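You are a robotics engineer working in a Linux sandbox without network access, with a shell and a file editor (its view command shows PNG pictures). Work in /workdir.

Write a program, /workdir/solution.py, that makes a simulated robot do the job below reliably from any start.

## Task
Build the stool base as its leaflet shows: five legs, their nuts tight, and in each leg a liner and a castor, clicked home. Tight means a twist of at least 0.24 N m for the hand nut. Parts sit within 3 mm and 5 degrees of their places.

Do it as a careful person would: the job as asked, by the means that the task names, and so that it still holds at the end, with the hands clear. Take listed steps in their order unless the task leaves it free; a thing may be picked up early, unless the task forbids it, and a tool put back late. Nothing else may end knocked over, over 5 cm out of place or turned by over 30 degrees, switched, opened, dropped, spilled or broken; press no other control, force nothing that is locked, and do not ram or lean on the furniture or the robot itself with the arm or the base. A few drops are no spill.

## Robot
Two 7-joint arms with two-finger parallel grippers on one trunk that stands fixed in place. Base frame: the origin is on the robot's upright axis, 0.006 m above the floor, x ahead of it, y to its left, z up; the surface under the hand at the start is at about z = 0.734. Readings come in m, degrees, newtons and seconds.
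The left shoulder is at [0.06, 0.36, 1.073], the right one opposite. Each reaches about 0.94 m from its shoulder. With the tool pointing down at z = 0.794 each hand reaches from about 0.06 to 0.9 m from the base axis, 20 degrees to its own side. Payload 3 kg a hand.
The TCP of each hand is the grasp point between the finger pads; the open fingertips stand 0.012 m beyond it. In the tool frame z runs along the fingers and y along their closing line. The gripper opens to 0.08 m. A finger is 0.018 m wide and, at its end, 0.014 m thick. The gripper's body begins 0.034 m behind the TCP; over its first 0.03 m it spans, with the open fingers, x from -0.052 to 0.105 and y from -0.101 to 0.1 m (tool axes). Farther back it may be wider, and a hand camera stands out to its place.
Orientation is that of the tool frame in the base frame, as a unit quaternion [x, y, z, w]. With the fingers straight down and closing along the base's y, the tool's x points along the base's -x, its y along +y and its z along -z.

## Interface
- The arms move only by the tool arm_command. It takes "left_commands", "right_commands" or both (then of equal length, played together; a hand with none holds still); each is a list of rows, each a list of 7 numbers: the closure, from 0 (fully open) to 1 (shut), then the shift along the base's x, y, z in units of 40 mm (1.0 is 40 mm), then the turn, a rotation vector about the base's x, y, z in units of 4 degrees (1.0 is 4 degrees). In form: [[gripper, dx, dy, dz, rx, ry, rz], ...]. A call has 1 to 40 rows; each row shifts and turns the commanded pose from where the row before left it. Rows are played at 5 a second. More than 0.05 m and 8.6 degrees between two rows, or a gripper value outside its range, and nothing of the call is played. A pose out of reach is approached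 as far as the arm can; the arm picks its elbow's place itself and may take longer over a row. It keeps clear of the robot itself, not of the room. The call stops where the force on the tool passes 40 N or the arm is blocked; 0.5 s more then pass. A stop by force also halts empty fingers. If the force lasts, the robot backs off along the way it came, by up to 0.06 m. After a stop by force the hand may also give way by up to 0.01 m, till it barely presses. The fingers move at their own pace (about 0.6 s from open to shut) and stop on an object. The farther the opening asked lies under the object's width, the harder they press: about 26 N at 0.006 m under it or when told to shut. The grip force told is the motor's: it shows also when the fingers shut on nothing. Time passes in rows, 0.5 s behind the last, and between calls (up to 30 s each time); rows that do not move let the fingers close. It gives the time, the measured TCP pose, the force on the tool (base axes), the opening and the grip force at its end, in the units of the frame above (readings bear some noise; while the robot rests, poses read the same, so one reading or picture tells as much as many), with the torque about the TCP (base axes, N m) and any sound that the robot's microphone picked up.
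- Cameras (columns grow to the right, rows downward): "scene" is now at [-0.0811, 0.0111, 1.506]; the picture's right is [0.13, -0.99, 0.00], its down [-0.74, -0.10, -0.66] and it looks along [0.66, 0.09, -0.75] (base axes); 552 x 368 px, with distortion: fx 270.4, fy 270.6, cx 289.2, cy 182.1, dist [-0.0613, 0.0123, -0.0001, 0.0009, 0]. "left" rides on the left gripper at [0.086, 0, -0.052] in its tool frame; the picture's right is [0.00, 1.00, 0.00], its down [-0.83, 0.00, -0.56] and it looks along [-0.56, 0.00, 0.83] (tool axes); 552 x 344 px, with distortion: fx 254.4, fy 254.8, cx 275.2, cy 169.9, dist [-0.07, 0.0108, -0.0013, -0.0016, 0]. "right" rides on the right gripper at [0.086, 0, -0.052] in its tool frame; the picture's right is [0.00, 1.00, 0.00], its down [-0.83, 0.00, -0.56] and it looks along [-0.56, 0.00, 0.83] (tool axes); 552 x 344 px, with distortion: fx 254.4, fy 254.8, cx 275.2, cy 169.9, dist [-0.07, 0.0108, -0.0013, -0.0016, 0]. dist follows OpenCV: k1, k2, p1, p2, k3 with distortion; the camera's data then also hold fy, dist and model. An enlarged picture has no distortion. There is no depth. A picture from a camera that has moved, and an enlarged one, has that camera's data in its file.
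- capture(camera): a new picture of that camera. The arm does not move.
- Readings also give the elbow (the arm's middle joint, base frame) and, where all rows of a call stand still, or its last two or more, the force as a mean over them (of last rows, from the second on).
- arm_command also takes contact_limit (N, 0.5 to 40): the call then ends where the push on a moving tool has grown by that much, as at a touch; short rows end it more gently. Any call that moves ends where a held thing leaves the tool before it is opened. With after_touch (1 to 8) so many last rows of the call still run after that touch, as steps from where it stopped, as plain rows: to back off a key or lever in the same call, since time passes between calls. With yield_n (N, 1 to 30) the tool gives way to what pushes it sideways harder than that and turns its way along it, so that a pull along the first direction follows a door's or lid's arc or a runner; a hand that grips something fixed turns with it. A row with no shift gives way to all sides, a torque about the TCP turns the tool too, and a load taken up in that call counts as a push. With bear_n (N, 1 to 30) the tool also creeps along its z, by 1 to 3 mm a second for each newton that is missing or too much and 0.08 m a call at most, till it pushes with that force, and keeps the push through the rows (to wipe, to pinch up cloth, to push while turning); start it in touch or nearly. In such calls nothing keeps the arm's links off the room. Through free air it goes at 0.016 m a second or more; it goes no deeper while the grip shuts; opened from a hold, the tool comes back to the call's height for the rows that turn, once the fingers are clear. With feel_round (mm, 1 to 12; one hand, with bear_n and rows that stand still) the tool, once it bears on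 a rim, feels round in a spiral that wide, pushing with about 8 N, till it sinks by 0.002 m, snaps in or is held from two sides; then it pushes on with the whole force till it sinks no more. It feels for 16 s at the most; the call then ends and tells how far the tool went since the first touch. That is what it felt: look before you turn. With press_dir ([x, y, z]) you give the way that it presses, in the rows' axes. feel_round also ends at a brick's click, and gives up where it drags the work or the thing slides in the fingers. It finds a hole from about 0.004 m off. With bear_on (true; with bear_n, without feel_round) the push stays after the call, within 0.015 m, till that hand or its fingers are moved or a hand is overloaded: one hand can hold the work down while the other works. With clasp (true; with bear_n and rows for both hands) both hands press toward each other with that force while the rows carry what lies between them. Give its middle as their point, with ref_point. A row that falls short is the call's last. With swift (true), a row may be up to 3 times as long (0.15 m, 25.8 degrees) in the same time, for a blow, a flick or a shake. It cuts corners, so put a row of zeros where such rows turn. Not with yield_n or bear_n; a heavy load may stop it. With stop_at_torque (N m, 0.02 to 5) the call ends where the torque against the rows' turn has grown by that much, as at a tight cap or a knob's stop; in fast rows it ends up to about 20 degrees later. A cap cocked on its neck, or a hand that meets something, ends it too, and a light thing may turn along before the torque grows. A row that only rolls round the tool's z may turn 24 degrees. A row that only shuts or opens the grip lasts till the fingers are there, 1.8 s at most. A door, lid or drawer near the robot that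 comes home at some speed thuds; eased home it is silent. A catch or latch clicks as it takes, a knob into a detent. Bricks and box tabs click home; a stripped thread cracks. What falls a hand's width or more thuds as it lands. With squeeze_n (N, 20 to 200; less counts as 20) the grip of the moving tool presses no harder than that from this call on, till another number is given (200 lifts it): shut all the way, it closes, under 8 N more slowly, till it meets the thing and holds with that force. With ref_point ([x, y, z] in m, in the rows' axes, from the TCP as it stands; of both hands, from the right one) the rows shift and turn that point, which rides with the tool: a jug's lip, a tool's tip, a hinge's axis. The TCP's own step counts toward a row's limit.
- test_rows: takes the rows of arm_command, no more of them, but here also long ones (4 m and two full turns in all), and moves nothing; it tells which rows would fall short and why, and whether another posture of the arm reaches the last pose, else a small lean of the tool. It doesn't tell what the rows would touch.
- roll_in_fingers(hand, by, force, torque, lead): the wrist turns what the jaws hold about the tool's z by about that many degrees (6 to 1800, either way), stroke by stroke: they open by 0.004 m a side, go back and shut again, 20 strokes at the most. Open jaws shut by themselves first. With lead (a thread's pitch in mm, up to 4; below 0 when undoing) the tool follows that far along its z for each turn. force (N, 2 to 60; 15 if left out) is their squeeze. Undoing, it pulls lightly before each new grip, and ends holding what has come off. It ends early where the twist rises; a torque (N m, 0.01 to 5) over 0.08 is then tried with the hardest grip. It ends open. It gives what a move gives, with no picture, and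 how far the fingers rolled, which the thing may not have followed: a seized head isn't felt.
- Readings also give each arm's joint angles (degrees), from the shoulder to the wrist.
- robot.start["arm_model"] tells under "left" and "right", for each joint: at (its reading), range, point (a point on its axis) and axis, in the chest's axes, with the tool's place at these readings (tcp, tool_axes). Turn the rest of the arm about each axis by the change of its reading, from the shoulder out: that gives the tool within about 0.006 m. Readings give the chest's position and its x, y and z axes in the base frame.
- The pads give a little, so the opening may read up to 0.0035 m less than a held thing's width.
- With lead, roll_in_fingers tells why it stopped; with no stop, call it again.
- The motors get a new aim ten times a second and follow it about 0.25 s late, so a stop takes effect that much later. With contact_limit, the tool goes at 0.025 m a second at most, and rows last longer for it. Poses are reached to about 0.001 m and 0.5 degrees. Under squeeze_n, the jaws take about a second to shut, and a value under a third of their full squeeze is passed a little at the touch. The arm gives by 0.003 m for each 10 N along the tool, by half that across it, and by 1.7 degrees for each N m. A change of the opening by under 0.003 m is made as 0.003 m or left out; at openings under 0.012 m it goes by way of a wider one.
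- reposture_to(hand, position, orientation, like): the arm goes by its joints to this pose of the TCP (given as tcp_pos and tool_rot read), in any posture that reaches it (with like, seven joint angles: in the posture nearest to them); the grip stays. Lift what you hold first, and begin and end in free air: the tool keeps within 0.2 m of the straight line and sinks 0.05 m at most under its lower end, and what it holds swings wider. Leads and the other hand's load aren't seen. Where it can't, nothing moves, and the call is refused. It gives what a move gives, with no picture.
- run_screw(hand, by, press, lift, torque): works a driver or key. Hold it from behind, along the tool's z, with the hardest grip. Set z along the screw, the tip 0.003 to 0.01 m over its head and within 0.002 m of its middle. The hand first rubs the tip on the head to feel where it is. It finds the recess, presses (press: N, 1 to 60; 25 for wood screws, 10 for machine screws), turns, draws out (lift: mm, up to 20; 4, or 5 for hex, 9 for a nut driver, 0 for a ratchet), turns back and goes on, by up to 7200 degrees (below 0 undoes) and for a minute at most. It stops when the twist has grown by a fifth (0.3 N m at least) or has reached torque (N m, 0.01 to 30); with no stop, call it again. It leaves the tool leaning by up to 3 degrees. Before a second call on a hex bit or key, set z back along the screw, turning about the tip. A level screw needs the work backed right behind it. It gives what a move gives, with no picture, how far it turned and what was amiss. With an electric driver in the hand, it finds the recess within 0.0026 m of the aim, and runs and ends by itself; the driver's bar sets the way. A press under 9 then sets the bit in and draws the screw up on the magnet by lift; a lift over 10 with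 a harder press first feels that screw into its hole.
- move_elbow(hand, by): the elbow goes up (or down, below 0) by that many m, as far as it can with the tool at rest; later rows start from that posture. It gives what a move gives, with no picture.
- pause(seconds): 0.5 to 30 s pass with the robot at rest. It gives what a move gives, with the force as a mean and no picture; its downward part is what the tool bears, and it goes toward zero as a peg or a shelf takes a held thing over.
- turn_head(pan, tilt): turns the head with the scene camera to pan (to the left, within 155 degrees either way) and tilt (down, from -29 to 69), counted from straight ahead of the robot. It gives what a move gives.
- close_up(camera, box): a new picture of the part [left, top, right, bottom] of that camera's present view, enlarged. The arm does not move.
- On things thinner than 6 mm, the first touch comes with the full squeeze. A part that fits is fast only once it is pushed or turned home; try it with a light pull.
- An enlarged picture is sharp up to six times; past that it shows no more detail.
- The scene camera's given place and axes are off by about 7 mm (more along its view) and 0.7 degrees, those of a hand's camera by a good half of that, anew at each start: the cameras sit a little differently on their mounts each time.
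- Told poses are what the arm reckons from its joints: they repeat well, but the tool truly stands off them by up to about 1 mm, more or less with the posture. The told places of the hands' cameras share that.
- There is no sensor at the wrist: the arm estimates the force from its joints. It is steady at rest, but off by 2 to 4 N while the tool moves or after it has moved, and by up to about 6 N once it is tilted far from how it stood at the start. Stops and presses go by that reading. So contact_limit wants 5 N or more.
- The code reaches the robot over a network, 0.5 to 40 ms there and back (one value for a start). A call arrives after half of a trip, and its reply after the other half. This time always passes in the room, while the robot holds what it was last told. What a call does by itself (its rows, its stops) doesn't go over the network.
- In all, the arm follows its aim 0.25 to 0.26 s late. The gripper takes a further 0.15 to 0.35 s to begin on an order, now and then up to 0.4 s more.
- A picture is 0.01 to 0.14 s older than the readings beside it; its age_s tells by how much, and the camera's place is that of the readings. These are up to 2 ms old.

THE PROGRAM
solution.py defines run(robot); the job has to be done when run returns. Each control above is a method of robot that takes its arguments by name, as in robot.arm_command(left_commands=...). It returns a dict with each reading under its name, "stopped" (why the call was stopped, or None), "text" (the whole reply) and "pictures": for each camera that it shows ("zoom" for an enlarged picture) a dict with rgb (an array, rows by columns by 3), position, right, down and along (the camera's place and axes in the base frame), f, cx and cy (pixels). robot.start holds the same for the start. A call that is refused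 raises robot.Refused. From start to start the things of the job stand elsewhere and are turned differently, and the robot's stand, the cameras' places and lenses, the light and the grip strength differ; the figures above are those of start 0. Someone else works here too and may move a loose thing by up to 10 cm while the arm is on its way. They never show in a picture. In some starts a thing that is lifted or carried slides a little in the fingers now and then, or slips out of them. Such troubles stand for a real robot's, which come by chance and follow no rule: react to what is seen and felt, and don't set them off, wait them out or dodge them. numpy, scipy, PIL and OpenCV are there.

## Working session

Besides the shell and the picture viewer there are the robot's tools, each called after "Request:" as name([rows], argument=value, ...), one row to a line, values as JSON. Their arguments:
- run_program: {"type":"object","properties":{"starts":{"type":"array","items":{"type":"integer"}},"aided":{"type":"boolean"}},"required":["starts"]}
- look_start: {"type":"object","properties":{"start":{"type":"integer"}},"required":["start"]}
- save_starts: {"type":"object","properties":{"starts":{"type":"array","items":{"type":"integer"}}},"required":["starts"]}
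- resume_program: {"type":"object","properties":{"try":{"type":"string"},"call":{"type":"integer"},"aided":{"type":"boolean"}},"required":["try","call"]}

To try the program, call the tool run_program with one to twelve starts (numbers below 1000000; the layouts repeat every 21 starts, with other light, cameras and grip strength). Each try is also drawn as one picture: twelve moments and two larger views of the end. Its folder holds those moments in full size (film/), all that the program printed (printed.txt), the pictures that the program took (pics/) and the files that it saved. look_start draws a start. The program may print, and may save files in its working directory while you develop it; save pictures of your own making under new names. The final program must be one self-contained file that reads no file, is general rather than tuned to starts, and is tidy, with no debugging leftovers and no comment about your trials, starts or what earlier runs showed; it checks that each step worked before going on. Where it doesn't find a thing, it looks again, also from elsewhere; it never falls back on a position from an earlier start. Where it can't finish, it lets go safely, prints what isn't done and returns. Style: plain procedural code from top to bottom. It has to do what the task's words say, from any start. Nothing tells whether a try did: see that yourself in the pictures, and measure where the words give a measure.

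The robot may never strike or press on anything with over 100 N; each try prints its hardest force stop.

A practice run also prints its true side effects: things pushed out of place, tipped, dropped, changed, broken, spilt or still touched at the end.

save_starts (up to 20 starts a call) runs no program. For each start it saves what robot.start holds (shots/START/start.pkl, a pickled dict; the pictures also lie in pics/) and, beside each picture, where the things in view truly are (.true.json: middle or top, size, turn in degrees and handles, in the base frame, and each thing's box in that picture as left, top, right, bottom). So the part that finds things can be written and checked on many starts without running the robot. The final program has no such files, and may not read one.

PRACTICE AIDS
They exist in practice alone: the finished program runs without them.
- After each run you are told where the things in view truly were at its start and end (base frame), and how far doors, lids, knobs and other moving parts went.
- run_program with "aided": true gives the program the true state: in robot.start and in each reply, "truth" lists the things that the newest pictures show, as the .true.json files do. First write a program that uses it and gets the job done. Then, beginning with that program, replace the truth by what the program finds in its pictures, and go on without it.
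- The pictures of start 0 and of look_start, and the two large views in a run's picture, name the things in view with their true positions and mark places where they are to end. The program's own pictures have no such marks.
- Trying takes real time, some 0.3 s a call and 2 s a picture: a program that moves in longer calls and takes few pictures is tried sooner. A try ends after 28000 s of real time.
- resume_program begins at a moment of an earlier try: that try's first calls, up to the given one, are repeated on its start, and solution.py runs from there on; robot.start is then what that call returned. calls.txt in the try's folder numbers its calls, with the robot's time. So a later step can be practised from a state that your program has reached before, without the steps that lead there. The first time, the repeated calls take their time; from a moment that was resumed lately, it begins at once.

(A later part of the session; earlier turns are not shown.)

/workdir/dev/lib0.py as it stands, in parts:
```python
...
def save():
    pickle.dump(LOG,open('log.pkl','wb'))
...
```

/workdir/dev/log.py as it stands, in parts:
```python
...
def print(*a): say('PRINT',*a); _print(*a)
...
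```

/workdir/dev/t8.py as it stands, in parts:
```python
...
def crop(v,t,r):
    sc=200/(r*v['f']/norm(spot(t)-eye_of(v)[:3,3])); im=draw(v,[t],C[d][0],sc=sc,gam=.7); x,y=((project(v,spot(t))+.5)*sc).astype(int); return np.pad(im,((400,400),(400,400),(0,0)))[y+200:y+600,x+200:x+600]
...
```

Request:
run_program(starts=[5001,5002,5003,5004,5005,5006,5007,5008,5009,5010,5011,5012], aided=false)

```text
start 5001: the program ran to its end; ended at 2609 s after 2008 calls; force stops 1, the hardest at 40 N; side effects: none; picture: runs/036_start5001/film.png
truly, at the start (base frame, m): stool leg middle [0.472, -0.312, 0.764], turned -90.0 degrees; socket liner middle [0.467, 0.387, 0.772], turned -90.0 degrees; stool leg middle [0.542, -0.311, 0.764], turned -90.0 degrees; socket liner middle [0.543, 0.387, 0.772], turned -90.0 degrees; stool leg middle [0.612, -0.311, 0.764], turned -90.0 degrees; socket liner middle [0.619, 0.388, 0.772], turned -90.0 degrees; stool leg middle [0.682, -0.31, 0.764], turned -90.0 degrees; socket liner middle [0.695, 0.388, 0.772], turned -90.0 degrees; stool leg middle [0.844, -0.258, 0.764], turned 36.0 degrees; socket liner middle [0.771, 0.389, 0.772], turned -90.0 degrees; hand nut middle [0.467, 0.328, 0.784], turned -90.0 degrees; new castor middle [0.607, 0.261, 0.787], turned 175.0 degrees; hand nut middle [0.543, 0.328, 0.784], turned -90.0 degrees; new castor middle [0.463, 0.236, 0.774], turned -58.0 degrees; hand nut middle [0.619, 0.329, 0.784], turned -90.0 degrees; new castor middle [0.555, 0.511, 0.762], turned 176.0 degrees
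truly, at the end (base frame, m): stool leg middle [0.781, 0.132, 0.788], turned 37.0 degrees; socket liner middle [0.848, -0.074, 0.796], turned 144.0 degrees; stool leg middle [0.539, 0.05, 0.788], turned -180.0 degrees; socket liner middle [0.607, -0.153, 0.796], turned -79.0 degrees; stool leg middle [0.632, 0.178, 0.788], turned 108.0 degrees; socket liner middle [0.607, 0.254, 0.796], turned -83.0 degrees; stool leg middle [0.783, -0.027, 0.788], turned -36.0 degrees; socket liner middle [0.845, 0.181, 0.796], turned -159.0 degrees; stool leg middle [0.632, -0.077, 0.788], turned -108.0 degrees; socket liner middle [0.459, 0.049, 0.796], turned 66.0 degrees; hand nut middle [0.619, 0.051, 0.806], turned -16.0 degrees; new castor middle [0.852, -0.062, 0.825], turned -16.0 degrees; hand nut middle [0.657, 0.103, 0.806], turned 87.0 degrees; new castor middle [0.607, 0.268, 0.825], turned -1.0 degrees; hand nut middle [0.718, 0.084, 0.806], turned 130.0 degrees; new castor middle [0.45, 0.059, 0.825], turned 44.0 degrees
leg 4: the hand met something on its way down
leg 1: no way was found to bring a leg there
The stool base is built.

start 5002: the program ran to its end; ended at 2203 s after 1777 calls; force stops 0; side effects: none; picture: runs/036_start5002/film.png
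truly, at the start (base frame, m): stool leg middle [0.536, -0.209, 0.772], turned -86.0 degrees; socket liner middle [0.488, 0.488, 0.78], turned -86.0 degrees; stool leg middle [0.606, -0.204, 0.772], turned -86.0 degrees; socket liner middle [0.564, 0.493, 0.78], turned -86.0 degrees; stool leg middle [0.675, -0.2, 0.772], turned -86.0 degrees; socket liner middle [0.64, 0.498, 0.78], turned -86.0 degrees; stool leg middle [0.745, -0.195, 0.772], turned -86.0 degrees; socket liner middle [0.716, 0.503, 0.78], turned -86.0 degrees; stool leg middle [0.877, -0.077, 0.772], turned 56.0 degrees; socket liner middle [0.791, 0.508, 0.78], turned -86.0 degrees; hand nut middle [0.492, 0.429, 0.792], turned -86.0 degrees; new castor middle [0.582, 0.378, 0.782], turned -141.0 degrees; hand nut middle [0.568, 0.434, 0.792], turned -86.0 degrees; new castor middle [0.469, 0.341, 0.782], turned 168.0 degrees; hand nut middle [0.644, 0.439, 0.792], turned -86.0 degrees; new castor middle [0.65, 0.562, 0.801], turned -86.0 degrees
truly, at the end (base frame, m): stool leg middle [0.666, 0.29, 0.796], turned 111.0 degrees; socket liner middle [0.897, 0.05, 0.804], turned 114.0 degrees; stool leg middle [0.829, 0.093, 0.796], turned -32.0 degrees; socket liner middle [0.881, 0.303, 0.804], turned -157.0 degrees; stool leg middle [0.819, 0.251, 0.796], turned 40.0 degrees; socket liner middle [0.636, 0.365, 0.804], turned 86.0 degrees; stool leg middle [0.681, 0.035, 0.796], turned -105.0 degrees; socket liner middle [0.661, -0.044, 0.804], turned 126.0 degrees; stool leg middle [0.58, 0.156, 0.796], turned -176.0 degrees; socket liner middle [0.5, 0.15, 0.804], turned -15.0 degrees; hand nut middle [0.702, 0.112, 0.814], turned 0.0 degrees; new castor middle [0.67, -0.052, 0.833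], turned -134.0 degrees; hand nut middle [0.762, 0.136, 0.814], turned -79.0 degrees; new castor middle [0.491, 0.159, 0.833], turned 45.0 degrees; hand nut middle [0.757, 0.201, 0.814], turned 147.0 degrees; new castor middle [0.868, 0.302, 0.833], turned 93.0 degrees
leg 3: the leg has slipped out of the fingers
leg 5: the castor has slipped out of the fingers
The stool base is built.

start 5003: the program ran to its end; ended at 2265 s after 1803 calls; force stops 0; side effects: none; picture: runs/036_start5003/film.png
truly, at the start (base frame, m): stool leg middle [0.462, -0.175, 0.764], turned -103.0 degrees; socket liner middle [0.559, 0.389, 0.775], turned -95.0 degrees; stool leg middle [0.57, -0.214, 0.767], turned -106.0 degrees; socket liner middle [0.635, 0.382, 0.775], turned -95.0 degrees; stool leg middle [0.633, -0.319, 0.767], turned -95.0 degrees; socket liner middle [0.71, 0.375, 0.775], turned -95.0 degrees; stool leg middle [0.703, -0.326, 0.767], turned -95.0 degrees; socket liner middle [0.786, 0.368, 0.775], turned -95.0 degrees; stool leg middle [0.855, -0.323, 0.767], turned 25.0 degrees; socket liner middle [0.862, 0.361, 0.775], turned -95.0 degrees; hand nut middle [0.554, 0.331, 0.787], turned -95.0 degrees; new castor middle [0.528, 0.274, 0.777], turned -174.0 degrees; hand nut middle [0.629, 0.324, 0.787], turned -95.0 degrees; new castor middle [0.66, 0.511, 0.765], turned -54.0 degrees; hand nut middle [0.705, 0.316, 0.787], turned -95.0 degrees; new castor middle [0.731, 0.437, 0.796], turned -95.0 degrees
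truly, at the end (base frame, m): stool leg middle [0.702, 0.166, 0.791], turned 103.0 degrees; socket liner middle [0.892, -0.108, 0.799], turned -84.0 degrees; stool leg middle [0.847, 0.103, 0.791], turned 30.0 degrees; socket liner middle [0.685, 0.244, 0.799], turned -131.0 degrees; stool leg middle [0.677, -0.089, 0.791], turned -114.0 degrees; stool leg middle [0.597, 0.048, 0.791], turned 174.0 degrees; stool leg middle [0.832, -0.054, 0.791], turned -42.0 degrees; socket liner middle [0.518, 0.056, 0.799], turned 132.0 degrees; hand nut middle [0.677, 0.04, 0.809], turned -12.0 degrees; new castor middle [0.675, 0.254, 0.829], turned 45.0 degrees; hand nut middle [0.773, -0.002, 0.809], turned 161.0 degrees; new castor middle [0.511, 0.067, 0.829], turned 30.0 degrees; hand nut middle [0.779, 0.063, 0.809], turned -144.0 degrees; new castor middle [0.904, 0.146, 0.829], turned 77.0 degrees; hand nut middle [0.72, 0.088, 0.809], turned 93.0 degrees; new castor middle [0.631, -0.163, 0.829], turned 90.0 degrees
nut 4: the nut has slipped out of the fingers
The stool base is built.

start 5004: the program ran to its end; ended at 2083 s after 1710 calls; force stops 0; side effects: none; picture: runs/036_start5004/film.png
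truly, at the start (base frame, m): stool leg middle [0.43, -0.168, 0.771], turned 84.0 degrees; socket liner middle [0.448, 0.412, 0.779], turned -92.0 degrees; stool leg middle [0.499, -0.288, 0.771], turned -92.0 degrees; socket liner middle [0.524, 0.41, 0.779], turned -92.0 degrees; stool leg middle [0.569, -0.29, 0.771], turned -92.0 degrees; socket liner middle [0.6, 0.408, 0.779], turned -92.0 degrees; stool leg middle [0.66, -0.219, 0.771], turned -93.0 degrees; socket liner middle [0.676, 0.406, 0.779], turned -92.0 degrees; stool leg middle [0.746, -0.283, 0.771], turned -111.0 degrees; socket liner middle [0.752, 0.403, 0.779], turned -92.0 degrees; hand nut middle [0.447, 0.353, 0.791], turned -92.0 degrees; new castor middle [0.464, 0.474, 0.8], turned -92.0 degrees; hand nut middle [0.523, 0.351, 0.791], turned -92.0 degrees; new castor middle [0.504, 0.291, 0.781], turned -90.0 degrees; hand nut middle [0.599, 0.349, 0.791], turned -92.0 degrees; new castor middle [0.616, 0.47, 0.8], turned -92.0 degrees
truly, at the end (base frame, m): stool leg middle [0.599, -0.057, 0.795], turned -109.0 degrees; socket liner middle [0.429, 0.075, 0.803], turned -145.0 degrees; stool leg middle [0.753, 0.146, 0.795], turned 35.0 degrees; socket liner middle [0.573, -0.133, 0.803], turned -94.0 degrees; stool leg middle [0.751, -0.013, 0.795], turned -37.0 degrees; socket liner middle [0.814, -0.061, 0.803], turned 159.0 degrees; stool leg middle [0.606, 0.198, 0.795], turned 106.0 degrees; socket liner middle [0.583, 0.276, 0.803], turned 177.0 degrees; stool leg middle [0.51, 0.073, 0.795], turned 178.0 degrees; socket liner middle [0.819, 0.193, 0.803], turned -127.0 degrees; hand nut middle [0.589, 0.071, 0.813], turned -164.0 degrees; new castor middle [0.806, 0.193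, 0.832], turned 88.0 degrees; hand nut middle [0.628, 0.122, 0.813], turned 0.0 degrees; new castor middle [0.584, 0.289, 0.832], turned 0.0 degrees; hand nut middle [0.687, 0.036, 0.813], turned -174.0 degrees; new castor middle [0.804, -0.055, 0.832], turned 60.0 degrees
The stool base is built.

start 5005: the program ran to its end; ended at 2371 s after 1839 calls; force stops 0; side effects: none; picture: runs/036_start5005/film.png
truly, at the start (base frame, m): stool leg middle [0.502, -0.283, 0.766], turned -85.0 degrees; socket liner middle [0.439, 0.412, 0.774], turned -85.0 degrees; stool leg middle [0.572, -0.277, 0.766], turned -85.0 degrees; socket liner middle [0.515, 0.419, 0.774], turned -85.0 degrees; stool leg middle [0.652, -0.227, 0.766], turned 98.0 degrees; socket liner middle [0.59, 0.426, 0.774], turned -85.0 degrees; stool leg middle [0.711, -0.264, 0.766], turned -85.0 degrees; socket liner middle [0.666, 0.433, 0.774], turned -85.0 degrees; stool leg middle [0.863, -0.129, 0.766], turned -163.0 degrees; socket liner middle [0.742, 0.44, 0.774], turned -85.0 degrees; hand nut middle [0.444, 0.354, 0.787], turned -85.0 degrees; new castor middle [0.386, 0.526, 0.765], turned -131.0 degrees; hand nut middle [0.52, 0.36, 0.787], turned -85.0 degrees; new castor middle [0.523, 0.483, 0.796], turned -85.0 degrees; hand nut middle [0.596, 0.367, 0.787], turned -85.0 degrees; new castor middle [0.556, 0.225, 0.777], turned -90.0 degrees
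truly, at the end (base frame, m): stool leg middle [0.775, 0.183, 0.79], turned 41.0 degrees; socket liner middle [0.46, 0.075, 0.798], turned 138.0 degrees; stool leg middle [0.789, 0.026, 0.79], turned -31.0 degrees; socket liner middle [0.623, -0.114, 0.798], turned 155.0 degrees; stool leg middle [0.642, -0.035, 0.79], turned -103.0 degrees; socket liner middle [0.835, 0.236, 0.798], turned 140.0 degrees; stool leg middle [0.62, 0.219, 0.79], turned 113.0 degrees; socket liner middle [0.858, -0.015, 0.798], turned 8.0 degrees; stool leg middle [0.54, 0.084, 0.79], turned -174.0 degrees; socket liner middle [0.588, 0.293, 0.798], turned -112.0 degrees; hand nut middle [0.618, 0.091, 0.809], turned -85.0 degrees; new castor middle [0.823, 0.236, 0.828], turned 89.0 degrees; hand nut middle [0.652, 0.146, 0.809], turned 41.0 degrees; new castor middle [0.847, -0.008, 0.828], turned 59.0 degrees; hand nut middle [0.715, 0.132, 0.809], turned -39.0 degrees; new castor middle [0.451, 0.085, 0.828], turned 44.0 degrees
The stool base is built.

start 5006: the program ran to its end; ended at 2227 s after 1819 calls; force stops 0; side effects: none; picture: runs/036_start5006/film.png
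truly, at the start (base frame, m): stool leg middle [0.453, -0.088, 0.755], turned 93.0 degrees; socket liner middle [0.431, 0.497, 0.763], turned -89.0 degrees; stool leg middle [0.512, -0.2, 0.755], turned -89.0 degrees; socket liner middle [0.507, 0.498, 0.763], turned -89.0 degrees; stool leg middle [0.582, -0.199, 0.755], turned -89.0 degrees; socket liner middle [0.583, 0.499, 0.763], turned -89.0 degrees; stool leg middle [0.652, -0.198, 0.755], turned -89.0 degrees; socket liner middle [0.659, 0.5, 0.763], turned -89.0 degrees; stool leg middle [0.778, -0.166, 0.755], turned -99.0 degrees; socket liner middle [0.735, 0.502, 0.763], turned -89.0 degrees; hand nut middle [0.432, 0.438, 0.776], turned -89.0 degrees; new castor middle [0.406, 0.625, 0.758], turned 100.0 degrees; hand nut middle [0.508, 0.439, 0.776], turned -89.0 degrees; new castor middle [0.52, 0.561, 0.784], turned -89.0 degrees; hand nut middle [0.584, 0.44, 0.776], turned -89.0 degrees; new castor middle [0.518, 0.379, 0.766], turned -97.0 degrees
truly, at the end (base frame, m): stool leg middle [0.598, 0.291, 0.779], turned 109.0 degrees; socket liner middle [0.426, 0.162, 0.787], turned -21.0 degrees; stool leg middle [0.601, 0.035, 0.779], turned -107.0 degrees; socket liner middle [0.577, -0.042, 0.787], turned -41.0 degrees; stool leg middle [0.751, 0.085, 0.779], turned -35.0 degrees; socket liner middle [0.573, 0.367, 0.787], turned -180.0 degrees; stool leg middle [0.748, 0.244, 0.779], turned 38.0 degrees; socket liner middle [0.818, 0.04, 0.787], turned -173.0 degrees; stool leg middle [0.507, 0.162, 0.779], turned -180.0 degrees; socket liner middle [0.812, 0.293, 0.787], turned -171.0 degrees; hand nut middle [0.586, 0.163, 0.798], turned 94.0 degrees; new castor middle [0.57, -0.03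, 0.817], turned 31.0 degrees; hand nut middle [0.623, 0.215, 0.798], turned 23.0 degrees; new castor middle [0.825, 0.293, 0.817], turned -92.0 degrees; hand nut middle [0.685, 0.196, 0.798], turned -158.0 degrees; new castor middle [0.418, 0.171, 0.817], turned 44.0 degrees
liner 1: the liner has slipped out of the fingers
castor 1: the castor has slipped out of the fingers
The stool base is built.

start 5007: the program ran to its end; ended at 2559 s after 1964 calls; force stops 0; side effects: none; picture: runs/036_start5007/film.png
truly, at the start (base frame, m): stool leg middle [0.423, -0.321, 0.761], turned -92.0 degrees; socket liner middle [0.451, 0.377, 0.769], turned -92.0 degrees; stool leg middle [0.492, -0.324, 0.761], turned -92.0 degrees; socket liner middle [0.527, 0.374, 0.769], turned -92.0 degrees; stool leg middle [0.561, -0.393, 0.761], turned -98.0 degrees; socket liner middle [0.603, 0.37, 0.769], turned -92.0 degrees; stool leg middle [0.689, -0.203, 0.761], turned 87.0 degrees; socket liner middle [0.679, 0.367, 0.769], turned -92.0 degrees; stool leg middle [0.804, -0.222, 0.761], turned 114.0 degrees; socket liner middle [0.755, 0.364, 0.769], turned -92.0 degrees; hand nut middle [0.449, 0.318, 0.781], turned -92.0 degrees; new castor middle [0.444, 0.504, 0.765], turned 91.0 degrees; hand nut middle [0.524, 0.315, 0.781], turned -92.0 degrees; new castor middle [0.435, 0.162, 0.771], turned 86.0 degrees; hand nut middle [0.6, 0.312, 0.781], turned -92.0 degrees; new castor middle [0.519, 0.218, 0.771], turned -27.0 degrees
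truly, at the end (base frame, m): stool leg middle [0.508, 0.038, 0.785], turned 177.0 degrees; socket liner middle [0.427, 0.043, 0.793], turned 122.0 degrees; stool leg middle [0.594, -0.094, 0.785], turned -111.0 degrees; socket liner middle [0.564, -0.169, 0.793], turned 24.0 degrees; stool leg middle [0.605, 0.16, 0.785], turned 106.0 degrees; socket liner middle [0.81, -0.101, 0.793], turned 14.0 degrees; stool leg middle [0.747, -0.052, 0.785], turned -38.0 degrees; socket liner middle [0.82, 0.151, 0.793], turned -101.0 degrees; stool leg middle [0.753, 0.106, 0.785], turned 34.0 degrees; socket liner middle [0.583, 0.238, 0.793], turned -102.0 degrees; hand nut middle [0.587, 0.034, 0.803], turned -99.0 degrees; new castor middle [0.574, -0.16, 0.822], turned -45.0 degrees; hand nut middle [0.688, 0.062, 0.803], turned 37.0 degrees; new castor middle [0.823, -0.102, 0.822], turned -90.0 degrees; hand nut middle [0.685, -0.003, 0.803], turned -1.0 degrees; new castor middle [0.416, 0.036, 0.822], turned 121.0 degrees
leg 2: the leg has slipped out of the fingers
nut 3: the fingers did not get the nut
castor 4: the castor could not be set in place
castor 4: the castor has slipped out of the fingers
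castor 2: the castor has slipped out of the fingers
castor 1: the hand met something on its way down
castor 1: the hand met something on its way down
castor 1: the hand met something on its way down
castor 1: the hand met something on its way down
castor 1: the hand met something on its way down
The stool base is built.

start 5008: the program ran to its end; ended at 2288 s after 1775 calls; force stops 0; side effects: none; picture: runs/036_start5008/film.png
truly, at the start (base frame, m): stool leg middle [0.517, -0.338, 0.766], turned -84.0 degrees; socket liner middle [0.45, 0.357, 0.774], turned -84.0 degrees; stool leg middle [0.587, -0.331, 0.766], turned -84.0 degrees; socket liner middle [0.525, 0.365, 0.774], turned -84.0 degrees; stool leg middle [0.657, -0.324, 0.766], turned -84.0 degrees; socket liner middle [0.601, 0.372, 0.774], turned -84.0 degrees; stool leg middle [0.728, -0.224, 0.766], turned -82.0 degrees; socket liner middle [0.677, 0.38, 0.774], turned -84.0 degrees; stool leg middle [0.8, -0.225, 0.766], turned -79.0 degrees; socket liner middle [0.752, 0.387, 0.774], turned -84.0 degrees; hand nut middle [0.455, 0.299, 0.786], turned -84.0 degrees; new castor middle [0.517, 0.17, 0.776], turned -128.0 degrees; hand nut middle [0.531, 0.306, 0.786], turned -84.0 degrees; new castor middle [0.449, 0.493, 0.764], turned 8.0 degrees; hand nut middle [0.607, 0.313, 0.786], turned -84.0 degrees; new castor middle [0.618, 0.238, 0.789], turned 95.0 degrees
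truly, at the end (base frame, m): stool leg middle [0.788, 0.13, 0.79], turned 40.0 degrees; socket liner middle [0.871, -0.067, 0.798], turned 171.0 degrees; stool leg middle [0.633, 0.166, 0.79], turned 113.0 degrees; socket liner middle [0.638, -0.167, 0.798], turned -114.0 degrees; stool leg middle [0.802, -0.026, 0.79], turned -31.0 degrees; socket liner middle [0.602, 0.24, 0.798], turned -93.0 degrees; stool leg middle [0.656, -0.089, 0.79], turned -103.0 degrees; socket liner middle [0.849, 0.183, 0.798], turned 72.0 degrees; stool leg middle [0.553, 0.03, 0.79], turned -175.0 degrees; socket liner middle [0.472, 0.023, 0.798], turned -155.0 degrees; hand nut middle [0.631, 0.037, 0.808], turned -128.0 degrees; new castor middle [0.836, 0.182, 0.827], turned 90.0 degrees; hand nut middle [0.664, 0.093, 0.808], turned -53.0 degrees; new castor middle [0.626, -0.171, 0.827], turned 105.0 degrees; hand nut middle [0.727, 0.078, 0.808], turned -2.0 degrees; new castor middle [0.878, -0.056, 0.827], turned -30.0 degrees
nut 4: the fingers did not get the nut
The stool base is built.

start 5009: the program ran to its end; ended at 2270 s after 1831 calls; force stops 0; side effects: none; picture: runs/036_start5009/film.png
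truly, at the start (base frame, m): stool leg middle [0.464, -0.162, 0.754], turned -85.0 degrees; socket liner middle [0.406, 0.534, 0.762], turned -85.0 degrees; stool leg middle [0.534, -0.156, 0.754], turned -85.0 degrees; socket liner middle [0.482, 0.54, 0.762], turned -85.0 degrees; stool leg middle [0.6, -0.179, 0.754], turned 97.0 degrees; socket liner middle [0.557, 0.546, 0.762], turned -85.0 degrees; stool leg middle [0.673, -0.145, 0.754], turned -85.0 degrees; socket liner middle [0.633, 0.553, 0.762], turned -85.0 degrees; stool leg middle [0.8, -0.085, 0.754], turned -64.0 degrees; socket liner middle [0.709, 0.559, 0.762], turned -85.0 degrees; hand nut middle [0.411, 0.475, 0.775], turned -85.0 degrees; new castor middle [0.415, 0.598, 0.784], turned -85.0 degrees; hand nut middle [0.486, 0.481, 0.775], turned -85.0 degrees; new castor middle [0.457, 0.294, 0.765], turned 20.0 degrees; hand nut middle [0.562, 0.488, 0.775], turned -85.0 degrees; new castor middle [0.611, 0.676, 0.754], turned 118.0 degrees
truly, at the end (base frame, m): stool leg middle [0.753, 0.146, 0.778], turned -31.0 degrees; socket liner middle [0.424, 0.198, 0.786], turned -7.0 degrees; stool leg middle [0.586, 0.339, 0.778], turned 113.0 degrees; socket liner middle [0.822, 0.105, 0.786], turned 141.0 degrees; stool leg middle [0.606, 0.084, 0.778], turned -104.0 degrees; socket liner middle [0.555, 0.414, 0.786], turned -55.0 degrees; stool leg middle [0.74, 0.302, 0.778], turned 41.0 degrees; socket liner middle [0.8, 0.355, 0.786], turned 175.0 degrees; stool leg middle [0.504, 0.204, 0.778], turned -176.0 degrees; socket liner middle [0.588, 0.005, 0.786], turned 89.0 degrees; hand nut middle [0.583, 0.21, 0.797], turned 39.0 degrees; new castor middle [0.809, 0.108, 0.816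], turned 78.0 degrees; hand nut middle [0.625, 0.161, 0.797], turned -128.0 degrees; new castor middle [0.414, 0.208, 0.816], turned 45.0 degrees; hand nut middle [0.679, 0.251, 0.797], turned -141.0 degrees; new castor middle [0.814, 0.354, 0.816], turned -90.0 degrees
leg 3: the leg could not be set in place
The stool base is built.

start 5010: the program ran to its end; ended at 2040 s after 1632 calls; force stops 0; side effects: none; picture: runs/036_start5010/film.png
truly, at the start (base frame, m): stool leg middle [0.493, -0.223, 0.769], turned -84.0 degrees; socket liner middle [0.421, 0.472, 0.777], turned -84.0 degrees; stool leg middle [0.563, -0.216, 0.769], turned -84.0 degrees; socket liner middle [0.497, 0.479, 0.777], turned -84.0 degrees; stool leg middle [0.632, -0.209, 0.769], turned -84.0 degrees; socket liner middle [0.572, 0.487, 0.777], turned -84.0 degrees; stool leg middle [0.704, -0.193, 0.769], turned 106.0 degrees; socket liner middle [0.648, 0.495, 0.777], turned -84.0 degrees; stool leg middle [0.848, -0.124, 0.769], turned -118.0 degrees; socket liner middle [0.723, 0.503, 0.777], turned -84.0 degrees; hand nut middle [0.427, 0.413, 0.789], turned -84.0 degrees; new castor middle [0.438, 0.636, 0.767], turned 176.0 degrees; hand nut middle [0.503, 0.421, 0.789], turned -84.0 degrees; new castor middle [0.542, 0.575, 0.792], turned -164.0 degrees; hand nut middle [0.578, 0.429, 0.789], turned -84.0 degrees; new castor middle [0.587, 0.283, 0.779], turned 144.0 degrees
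truly, at the end (base frame, m): stool leg middle [0.759, 0.247, 0.793], turned 42.0 degrees; socket liner middle [0.446, 0.134, 0.801], turned -65.0 degrees; stool leg middle [0.776, 0.09, 0.793], turned -30.0 degrees; socket liner middle [0.573, 0.355, 0.801], turned -97.0 degrees; stool leg middle [0.605, 0.281, 0.793], turned 114.0 degrees; socket liner middle [0.819, 0.301, 0.801], turned -84.0 degrees; stool leg middle [0.632, 0.027, 0.793], turned -102.0 degrees; socket liner middle [0.846, 0.05, 0.801], turned 53.0 degrees; stool leg middle [0.526, 0.143, 0.793], turned -173.0 degrees; socket liner middle [0.615, -0.052, 0.801], turned -134.0 degrees; hand nut middle [0.604, 0.152, 0.811], turned 82.0 degrees; new castor middle [0.603, -0.056, 0.83], turned 104.0 degrees; hand nut middle [0.648, 0.104, 0.811], turned -84.0 degrees; new castor middle [0.858, 0.047, 0.83], turned -107.0 degrees; hand nut middle [0.7, 0.195, 0.811], turned -5.0 degrees; new castor middle [0.808, 0.295, 0.83], turned 119.0 degrees
The stool base is built.

start 5011: the program ran to its end; ended at 2111 s after 1666 calls; force stops 0; side effects: none; picture: runs/036_start5011/film.png
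truly, at the start (base frame, m): stool leg middle [0.494, -0.2, 0.766], turned -85.0 degrees; socket liner middle [0.534, 0.469, 0.774], turned -93.0 degrees; stool leg middle [0.566, -0.232, 0.766], turned -93.0 degrees; socket liner middle [0.609, 0.465, 0.774], turned -93.0 degrees; stool leg middle [0.636, -0.236, 0.766], turned -93.0 degrees; socket liner middle [0.685, 0.461, 0.774], turned -93.0 degrees; stool leg middle [0.706, -0.239, 0.766], turned -93.0 degrees; socket liner middle [0.761, 0.457, 0.774], turned -93.0 degrees; stool leg middle [0.807, -0.187, 0.766], turned 78.0 degrees; socket liner middle [0.837, 0.453, 0.774], turned -93.0 degrees; hand nut middle [0.53, 0.41, 0.787], turned -93.0 degrees; new castor middle [0.481, 0.271, 0.777], turned -174.0 degrees; hand nut middle [0.606, 0.406, 0.787], turned -93.0 degrees; new castor middle [0.584, 0.608, 0.765], turned -41.0 degrees; hand nut middle [0.682, 0.402, 0.787], turned -93.0 degrees; new castor middle [0.596, 0.294, 0.777], turned 108.0 degrees
truly, at the end (base frame, m): stool leg middle [0.824, 0.037, 0.79], turned -39.0 degrees; socket liner middle [0.886, -0.014, 0.798], turned -64.0 degrees; stool leg middle [0.832, 0.194, 0.79], turned 33.0 degrees; socket liner middle [0.9, 0.238, 0.798], turned -38.0 degrees; stool leg middle [0.685, 0.252, 0.79], turned 105.0 degrees; socket liner middle [0.664, 0.329, 0.798], turned 10.0 degrees; stool leg middle [0.671, -0.004, 0.79], turned -111.0 degrees; socket liner middle [0.641, -0.079, 0.798], turned -143.0 degrees; stool leg middle [0.586, 0.129, 0.79], turned 177.0 degrees; socket liner middle [0.506, 0.133, 0.798], turned 159.0 degrees; hand nut middle [0.706, 0.175, 0.809], turned -30.0 degrees; new castor middle [0.895, -0.024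, 0.828], turned -136.0 degrees; hand nut middle [0.762, 0.087, 0.809], turned -99.0 degrees; new castor middle [0.629, -0.082, 0.828], turned 104.0 degrees; hand nut middle [0.766, 0.151, 0.809], turned -122.0 degrees; new castor middle [0.499, 0.144, 0.828], turned 30.0 degrees
nut 1: the hand met something on its way down
The stool base is built.

start 5012: the program ran to its end; ended at 2283 s after 1777 calls; force stops 0; side effects: none; picture: runs/036_start5012/film.png
truly, at the start (base frame, m): stool leg middle [0.443, -0.324, 0.759], turned -94.0 degrees; socket liner middle [0.491, 0.373, 0.767], turned -94.0 degrees; stool leg middle [0.492, -0.183, 0.759], turned -11.0 degrees; socket liner middle [0.567, 0.368, 0.767], turned -94.0 degrees; stool leg middle [0.559, -0.363, 0.759], turned -106.0 degrees; socket liner middle [0.643, 0.363, 0.767], turned -94.0 degrees; stool leg middle [0.82, -0.35, 0.759], turned -78.0 degrees; socket liner middle [0.718, 0.358, 0.767], turned -94.0 degrees; stool leg middle [0.695, -0.255, 0.759], turned -119.0 degrees; socket liner middle [0.794, 0.352, 0.767], turned -94.0 degrees; hand nut middle [0.487, 0.314, 0.78], turned -94.0 degrees; new castor middle [0.51, 0.435, 0.789], turned -94.0 degrees; hand nut middle [0.563, 0.309, 0.78], turned -94.0 degrees; new castor middle [0.461, 0.215, 0.77], turned -162.0 degrees; hand nut middle [0.639, 0.304, 0.78], turned -94.0 degrees; new castor middle [0.579, 0.498, 0.758], turned -48.0 degrees
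truly, at the end (base frame, m): stool leg middle [0.538, 0.033, 0.783], turned 175.0 degrees; socket liner middle [0.835, -0.117, 0.791], turned 159.0 degrees; stool leg middle [0.774, -0.064, 0.783], turned -41.0 degrees; socket liner middle [0.855, 0.136, 0.792], turned 79.0 degrees; stool leg middle [0.64, 0.154, 0.783], turned 103.0 degrees; socket liner middle [0.622, 0.232, 0.791], turned -93.0 degrees; stool leg middle [0.787, 0.094, 0.783], turned 31.0 degrees; socket liner middle [0.59, -0.176, 0.791], turned 33.0 degrees; stool leg middle [0.621, -0.102, 0.783], turned -112.0 degrees; socket liner middle [0.459, 0.039, 0.791], turned -86.0 degrees; hand nut middle [0.617, 0.027, 0.802], turned -158.0 degrees; new castor middle [0.836, -0.104, 0.821], turned -2.0 degrees; hand nut middle [0.714, -0.012, 0.802], turned 93.0 degrees; new castor middle [0.6, -0.167, 0.821], turned -46.0 degrees; hand nut middle [0.719, 0.052, 0.802], turned 96.0 degrees; new castor middle [0.619, 0.245, 0.821], turned 16.0 degrees
leg 1: the leg is not where it was
The stool base is built.
```

```bash
cd /workdir; ls runs | tail -20; ls runs/036_start5007 runs/036_start5007/film | head -60; wc -l solution.py; md5sum solution.py
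```

```text
034_start4018
034_start4019
034_start4020
034_start4021
034_start4022
034_start4023
034_start4024
035_start4022
036_start5001
036_start5002
036_start5003
036_start5004
036_start5005
036_start5006
036_start5007
036_start5008
036_start5009
036_start5010
036_start5011
036_start5012
runs/036_start5007:
calls.txt
film
film.png
pics
printed.txt
solution.py

runs/036_start5007/film:
00_0s.png
01_64s.png
02_155s.png
03_273s.png
04_421s.png
05_643s.png
06_885s.png
07_1151s.png
08_1420s.png
09_1747s.png
10_2148s.png
11_2559s.png
1887 solution.py
65b2fca6804b734baa3f96c7736e66d2  solution.py
```

View /workdir/runs/036_start5007/film.png

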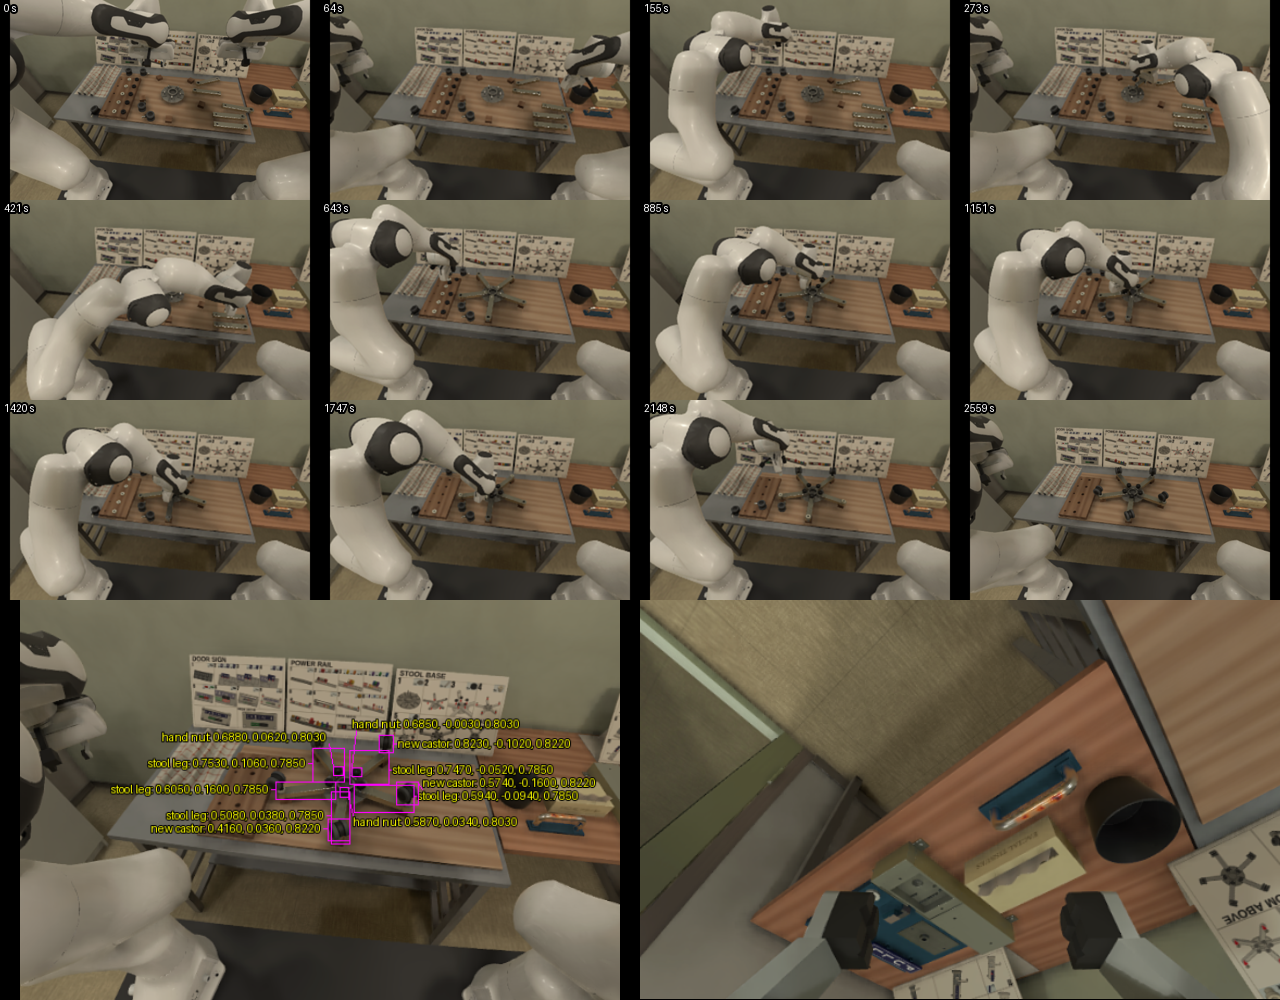

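```bash
cd /workdir; cmp solution.py runs/036_start5007/solution.py && echo same; cat runs/036_start5007/printed.txt | head -80
```

```text
same
leg 2: the leg has slipped out of the fingers
nut 3: the fingers did not get the nut
castor 4: the castor could not be set in place
castor 4: the castor has slipped out of the fingers
castor 2: the castor has slipped out of the fingers
castor 1: the hand met something on its way down
castor 1: the hand met something on its way down
castor 1: the hand met something on its way down
castor 1: the hand met something on its way down
castor 1: the hand met something on its way down
The stool base is built.
```

```bash
cd /workdir; cat > dev/ends.py <<'EOF'
import sys,glob
from PIL import Image, ImageDraw
run=sys.argv[1]
ds=sorted(glob.glob(f'/workdir/runs/{run}_start*'))
tiles=[]
for d in ds:
    f=sorted(glob.glob(d+'/film/11_*'))[0]
    im=Image.open(f).convert('RGB')
    w,h=im.size
    c=im.crop((int(w*.28),int(h*.22),int(w*.78),int(h*.72))).resize((560,374),Image.LANCZOS)
    ImageDraw.Draw(c).text((4,4),d.split('/')[-1],fill=(255,255,0))
    tiles.append(c)
print(w,h)
n=len(tiles);cols=3;rows=(n+2)//3
out=Image.new('RGB',(560*cols,374*rows))
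for i,t in enumerate(tiles): out.paste(t,((i%cols)*560,(i//cols)*374))
out.save(f'/workdir/dev/ends_{run}.png')
EOF
python3 dev/ends.py 036
```

```text
640 400
```

View /workdir/dev/ends_036.png

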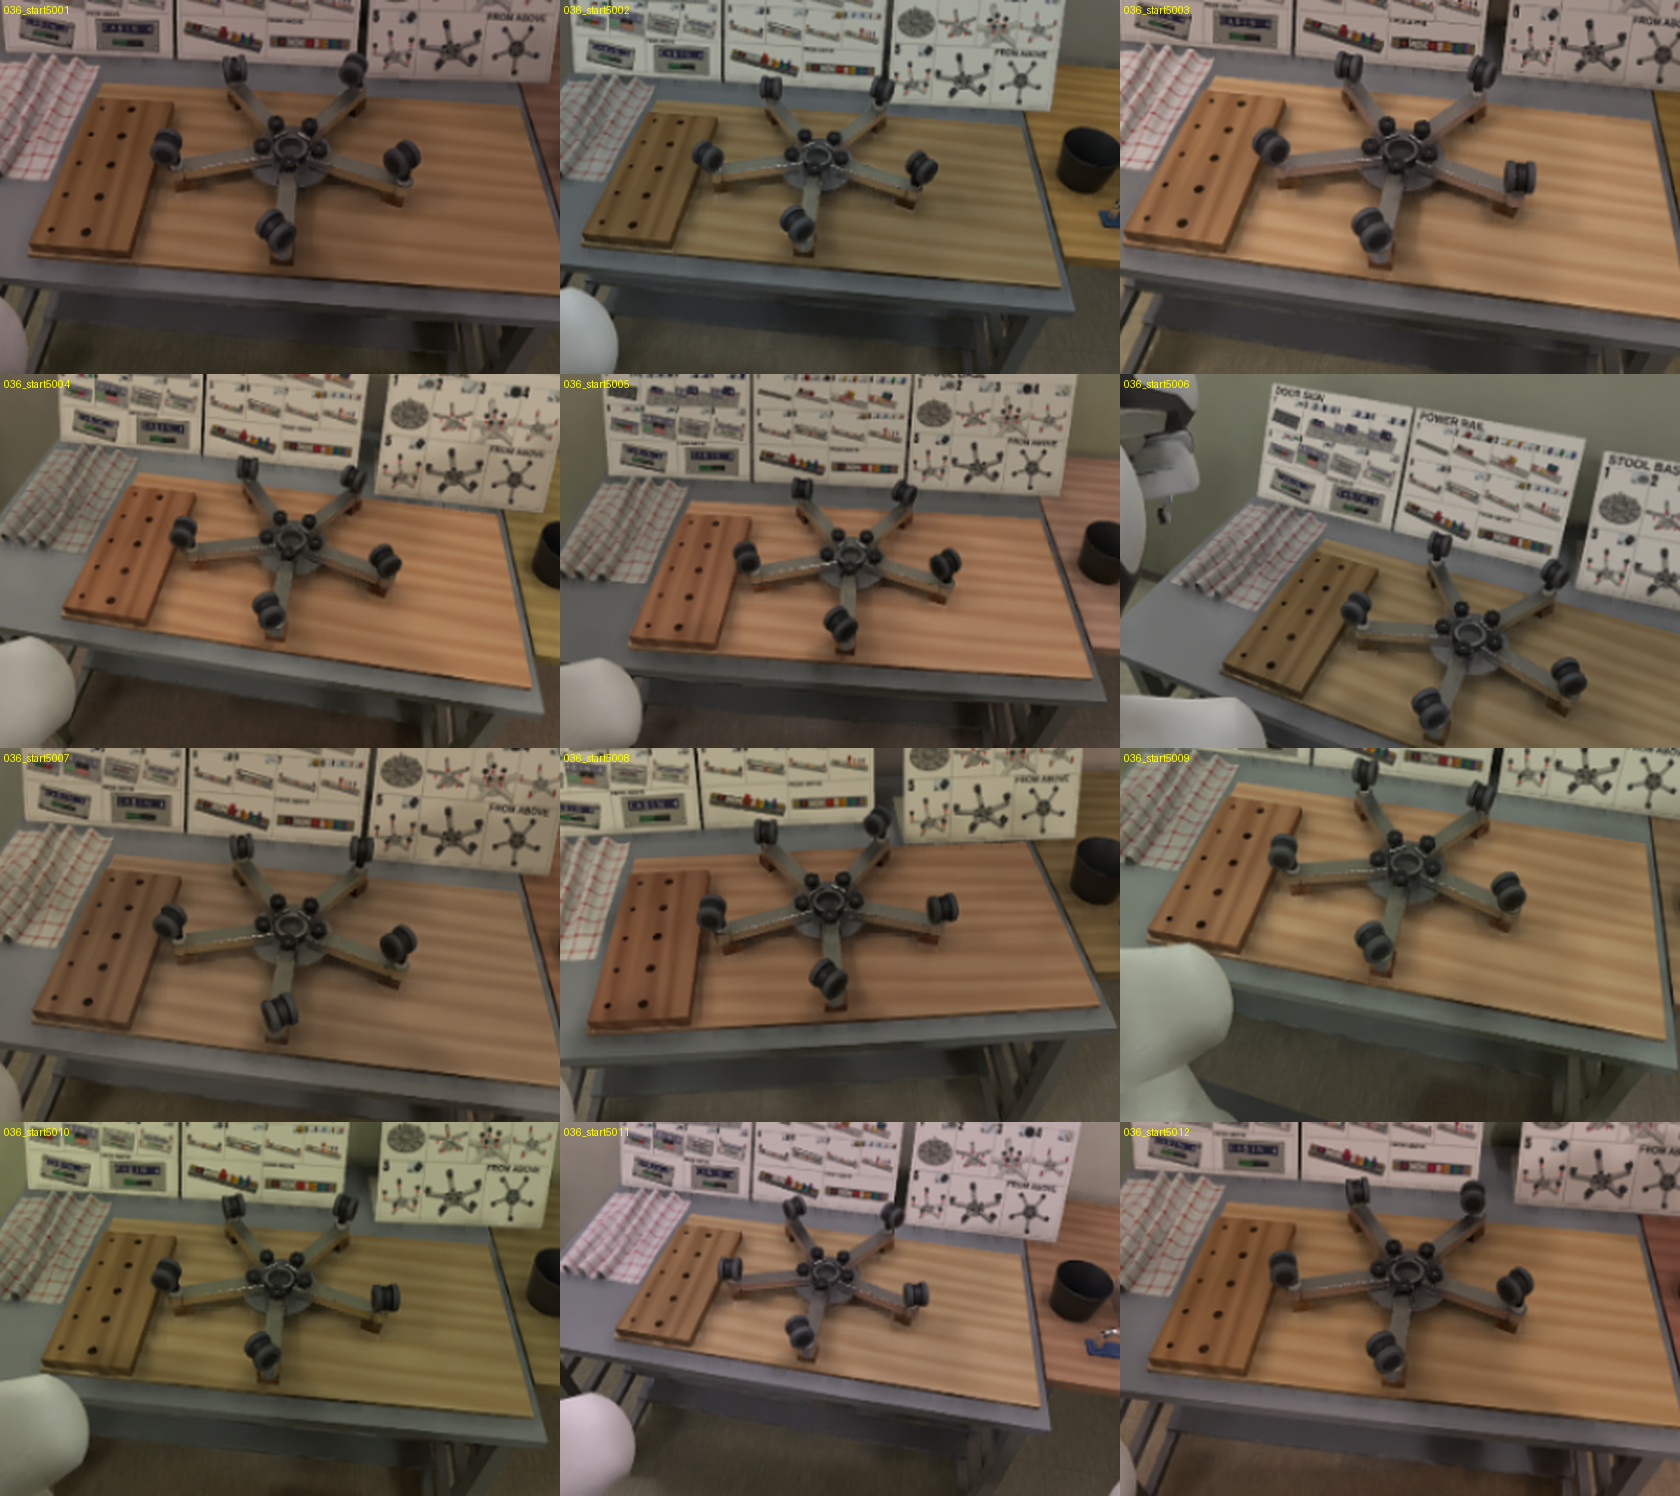

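```bash
cd /workdir; python3 - <<'EOF'
import ast,re,collections
src=open('solution.py').read()
t=ast.parse(src)
names=collections.Counter(n.id for n in ast.walk(t) if isinstance(n,ast.Name) and isinstance(n.ctx,ast.Load))
top=[]
for n in t.body:
    if isinstance(n,(ast.FunctionDef,ast.ClassDef)): top.append(n.name)
    elif isinstance(n,ast.Assign):
        for x in ast.walk(n):
            if isinstance(x,ast.Name) and isinstance(x.ctx,ast.Store): top.append(x.id)
    elif isinstance(n,(ast.Import,ast.ImportFrom)):
        top+= [(a.asname or a.name).split('.')[0] for a in n.names]
print('unused top:',[n for n in top if names[n]==0])
for f in ast.walk(t):
    if isinstance(f,ast.FunctionDef):
        st={x.id for x in ast.walk(f) if isinstance(x,ast.Name) and isinstance(x.ctx,ast.Store)}|{a.arg for a in f.args.args}
        ld={x.id for x in ast.walk(f) if isinstance(x,ast.Name) and isinstance(x.ctx,ast.Load)}
        u=[s for s in st-ld if s!='_']
        if u: print(f.name,u)
print('classes',[n.name for n in t.body if isinstance(n,ast.ClassDef)])
EOF
grep -n -i -E "open\(|truth|pickle|imwrite|\.save|start [0-9]|trial|debug|earlier run|sleep" solution.py; grep -c "print(" solution.py; grep -n "print(" solution.py
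```

```text
unused top: ['run']
classes ['Setback']
3
1865:            print(f"{kind} {seat + 1}: {setback}")
1885:        print(f"Stopped: {setback}.")
1887:    print("Not done: " + ", ".join(undone) if undone else "The stool base is built.")
```

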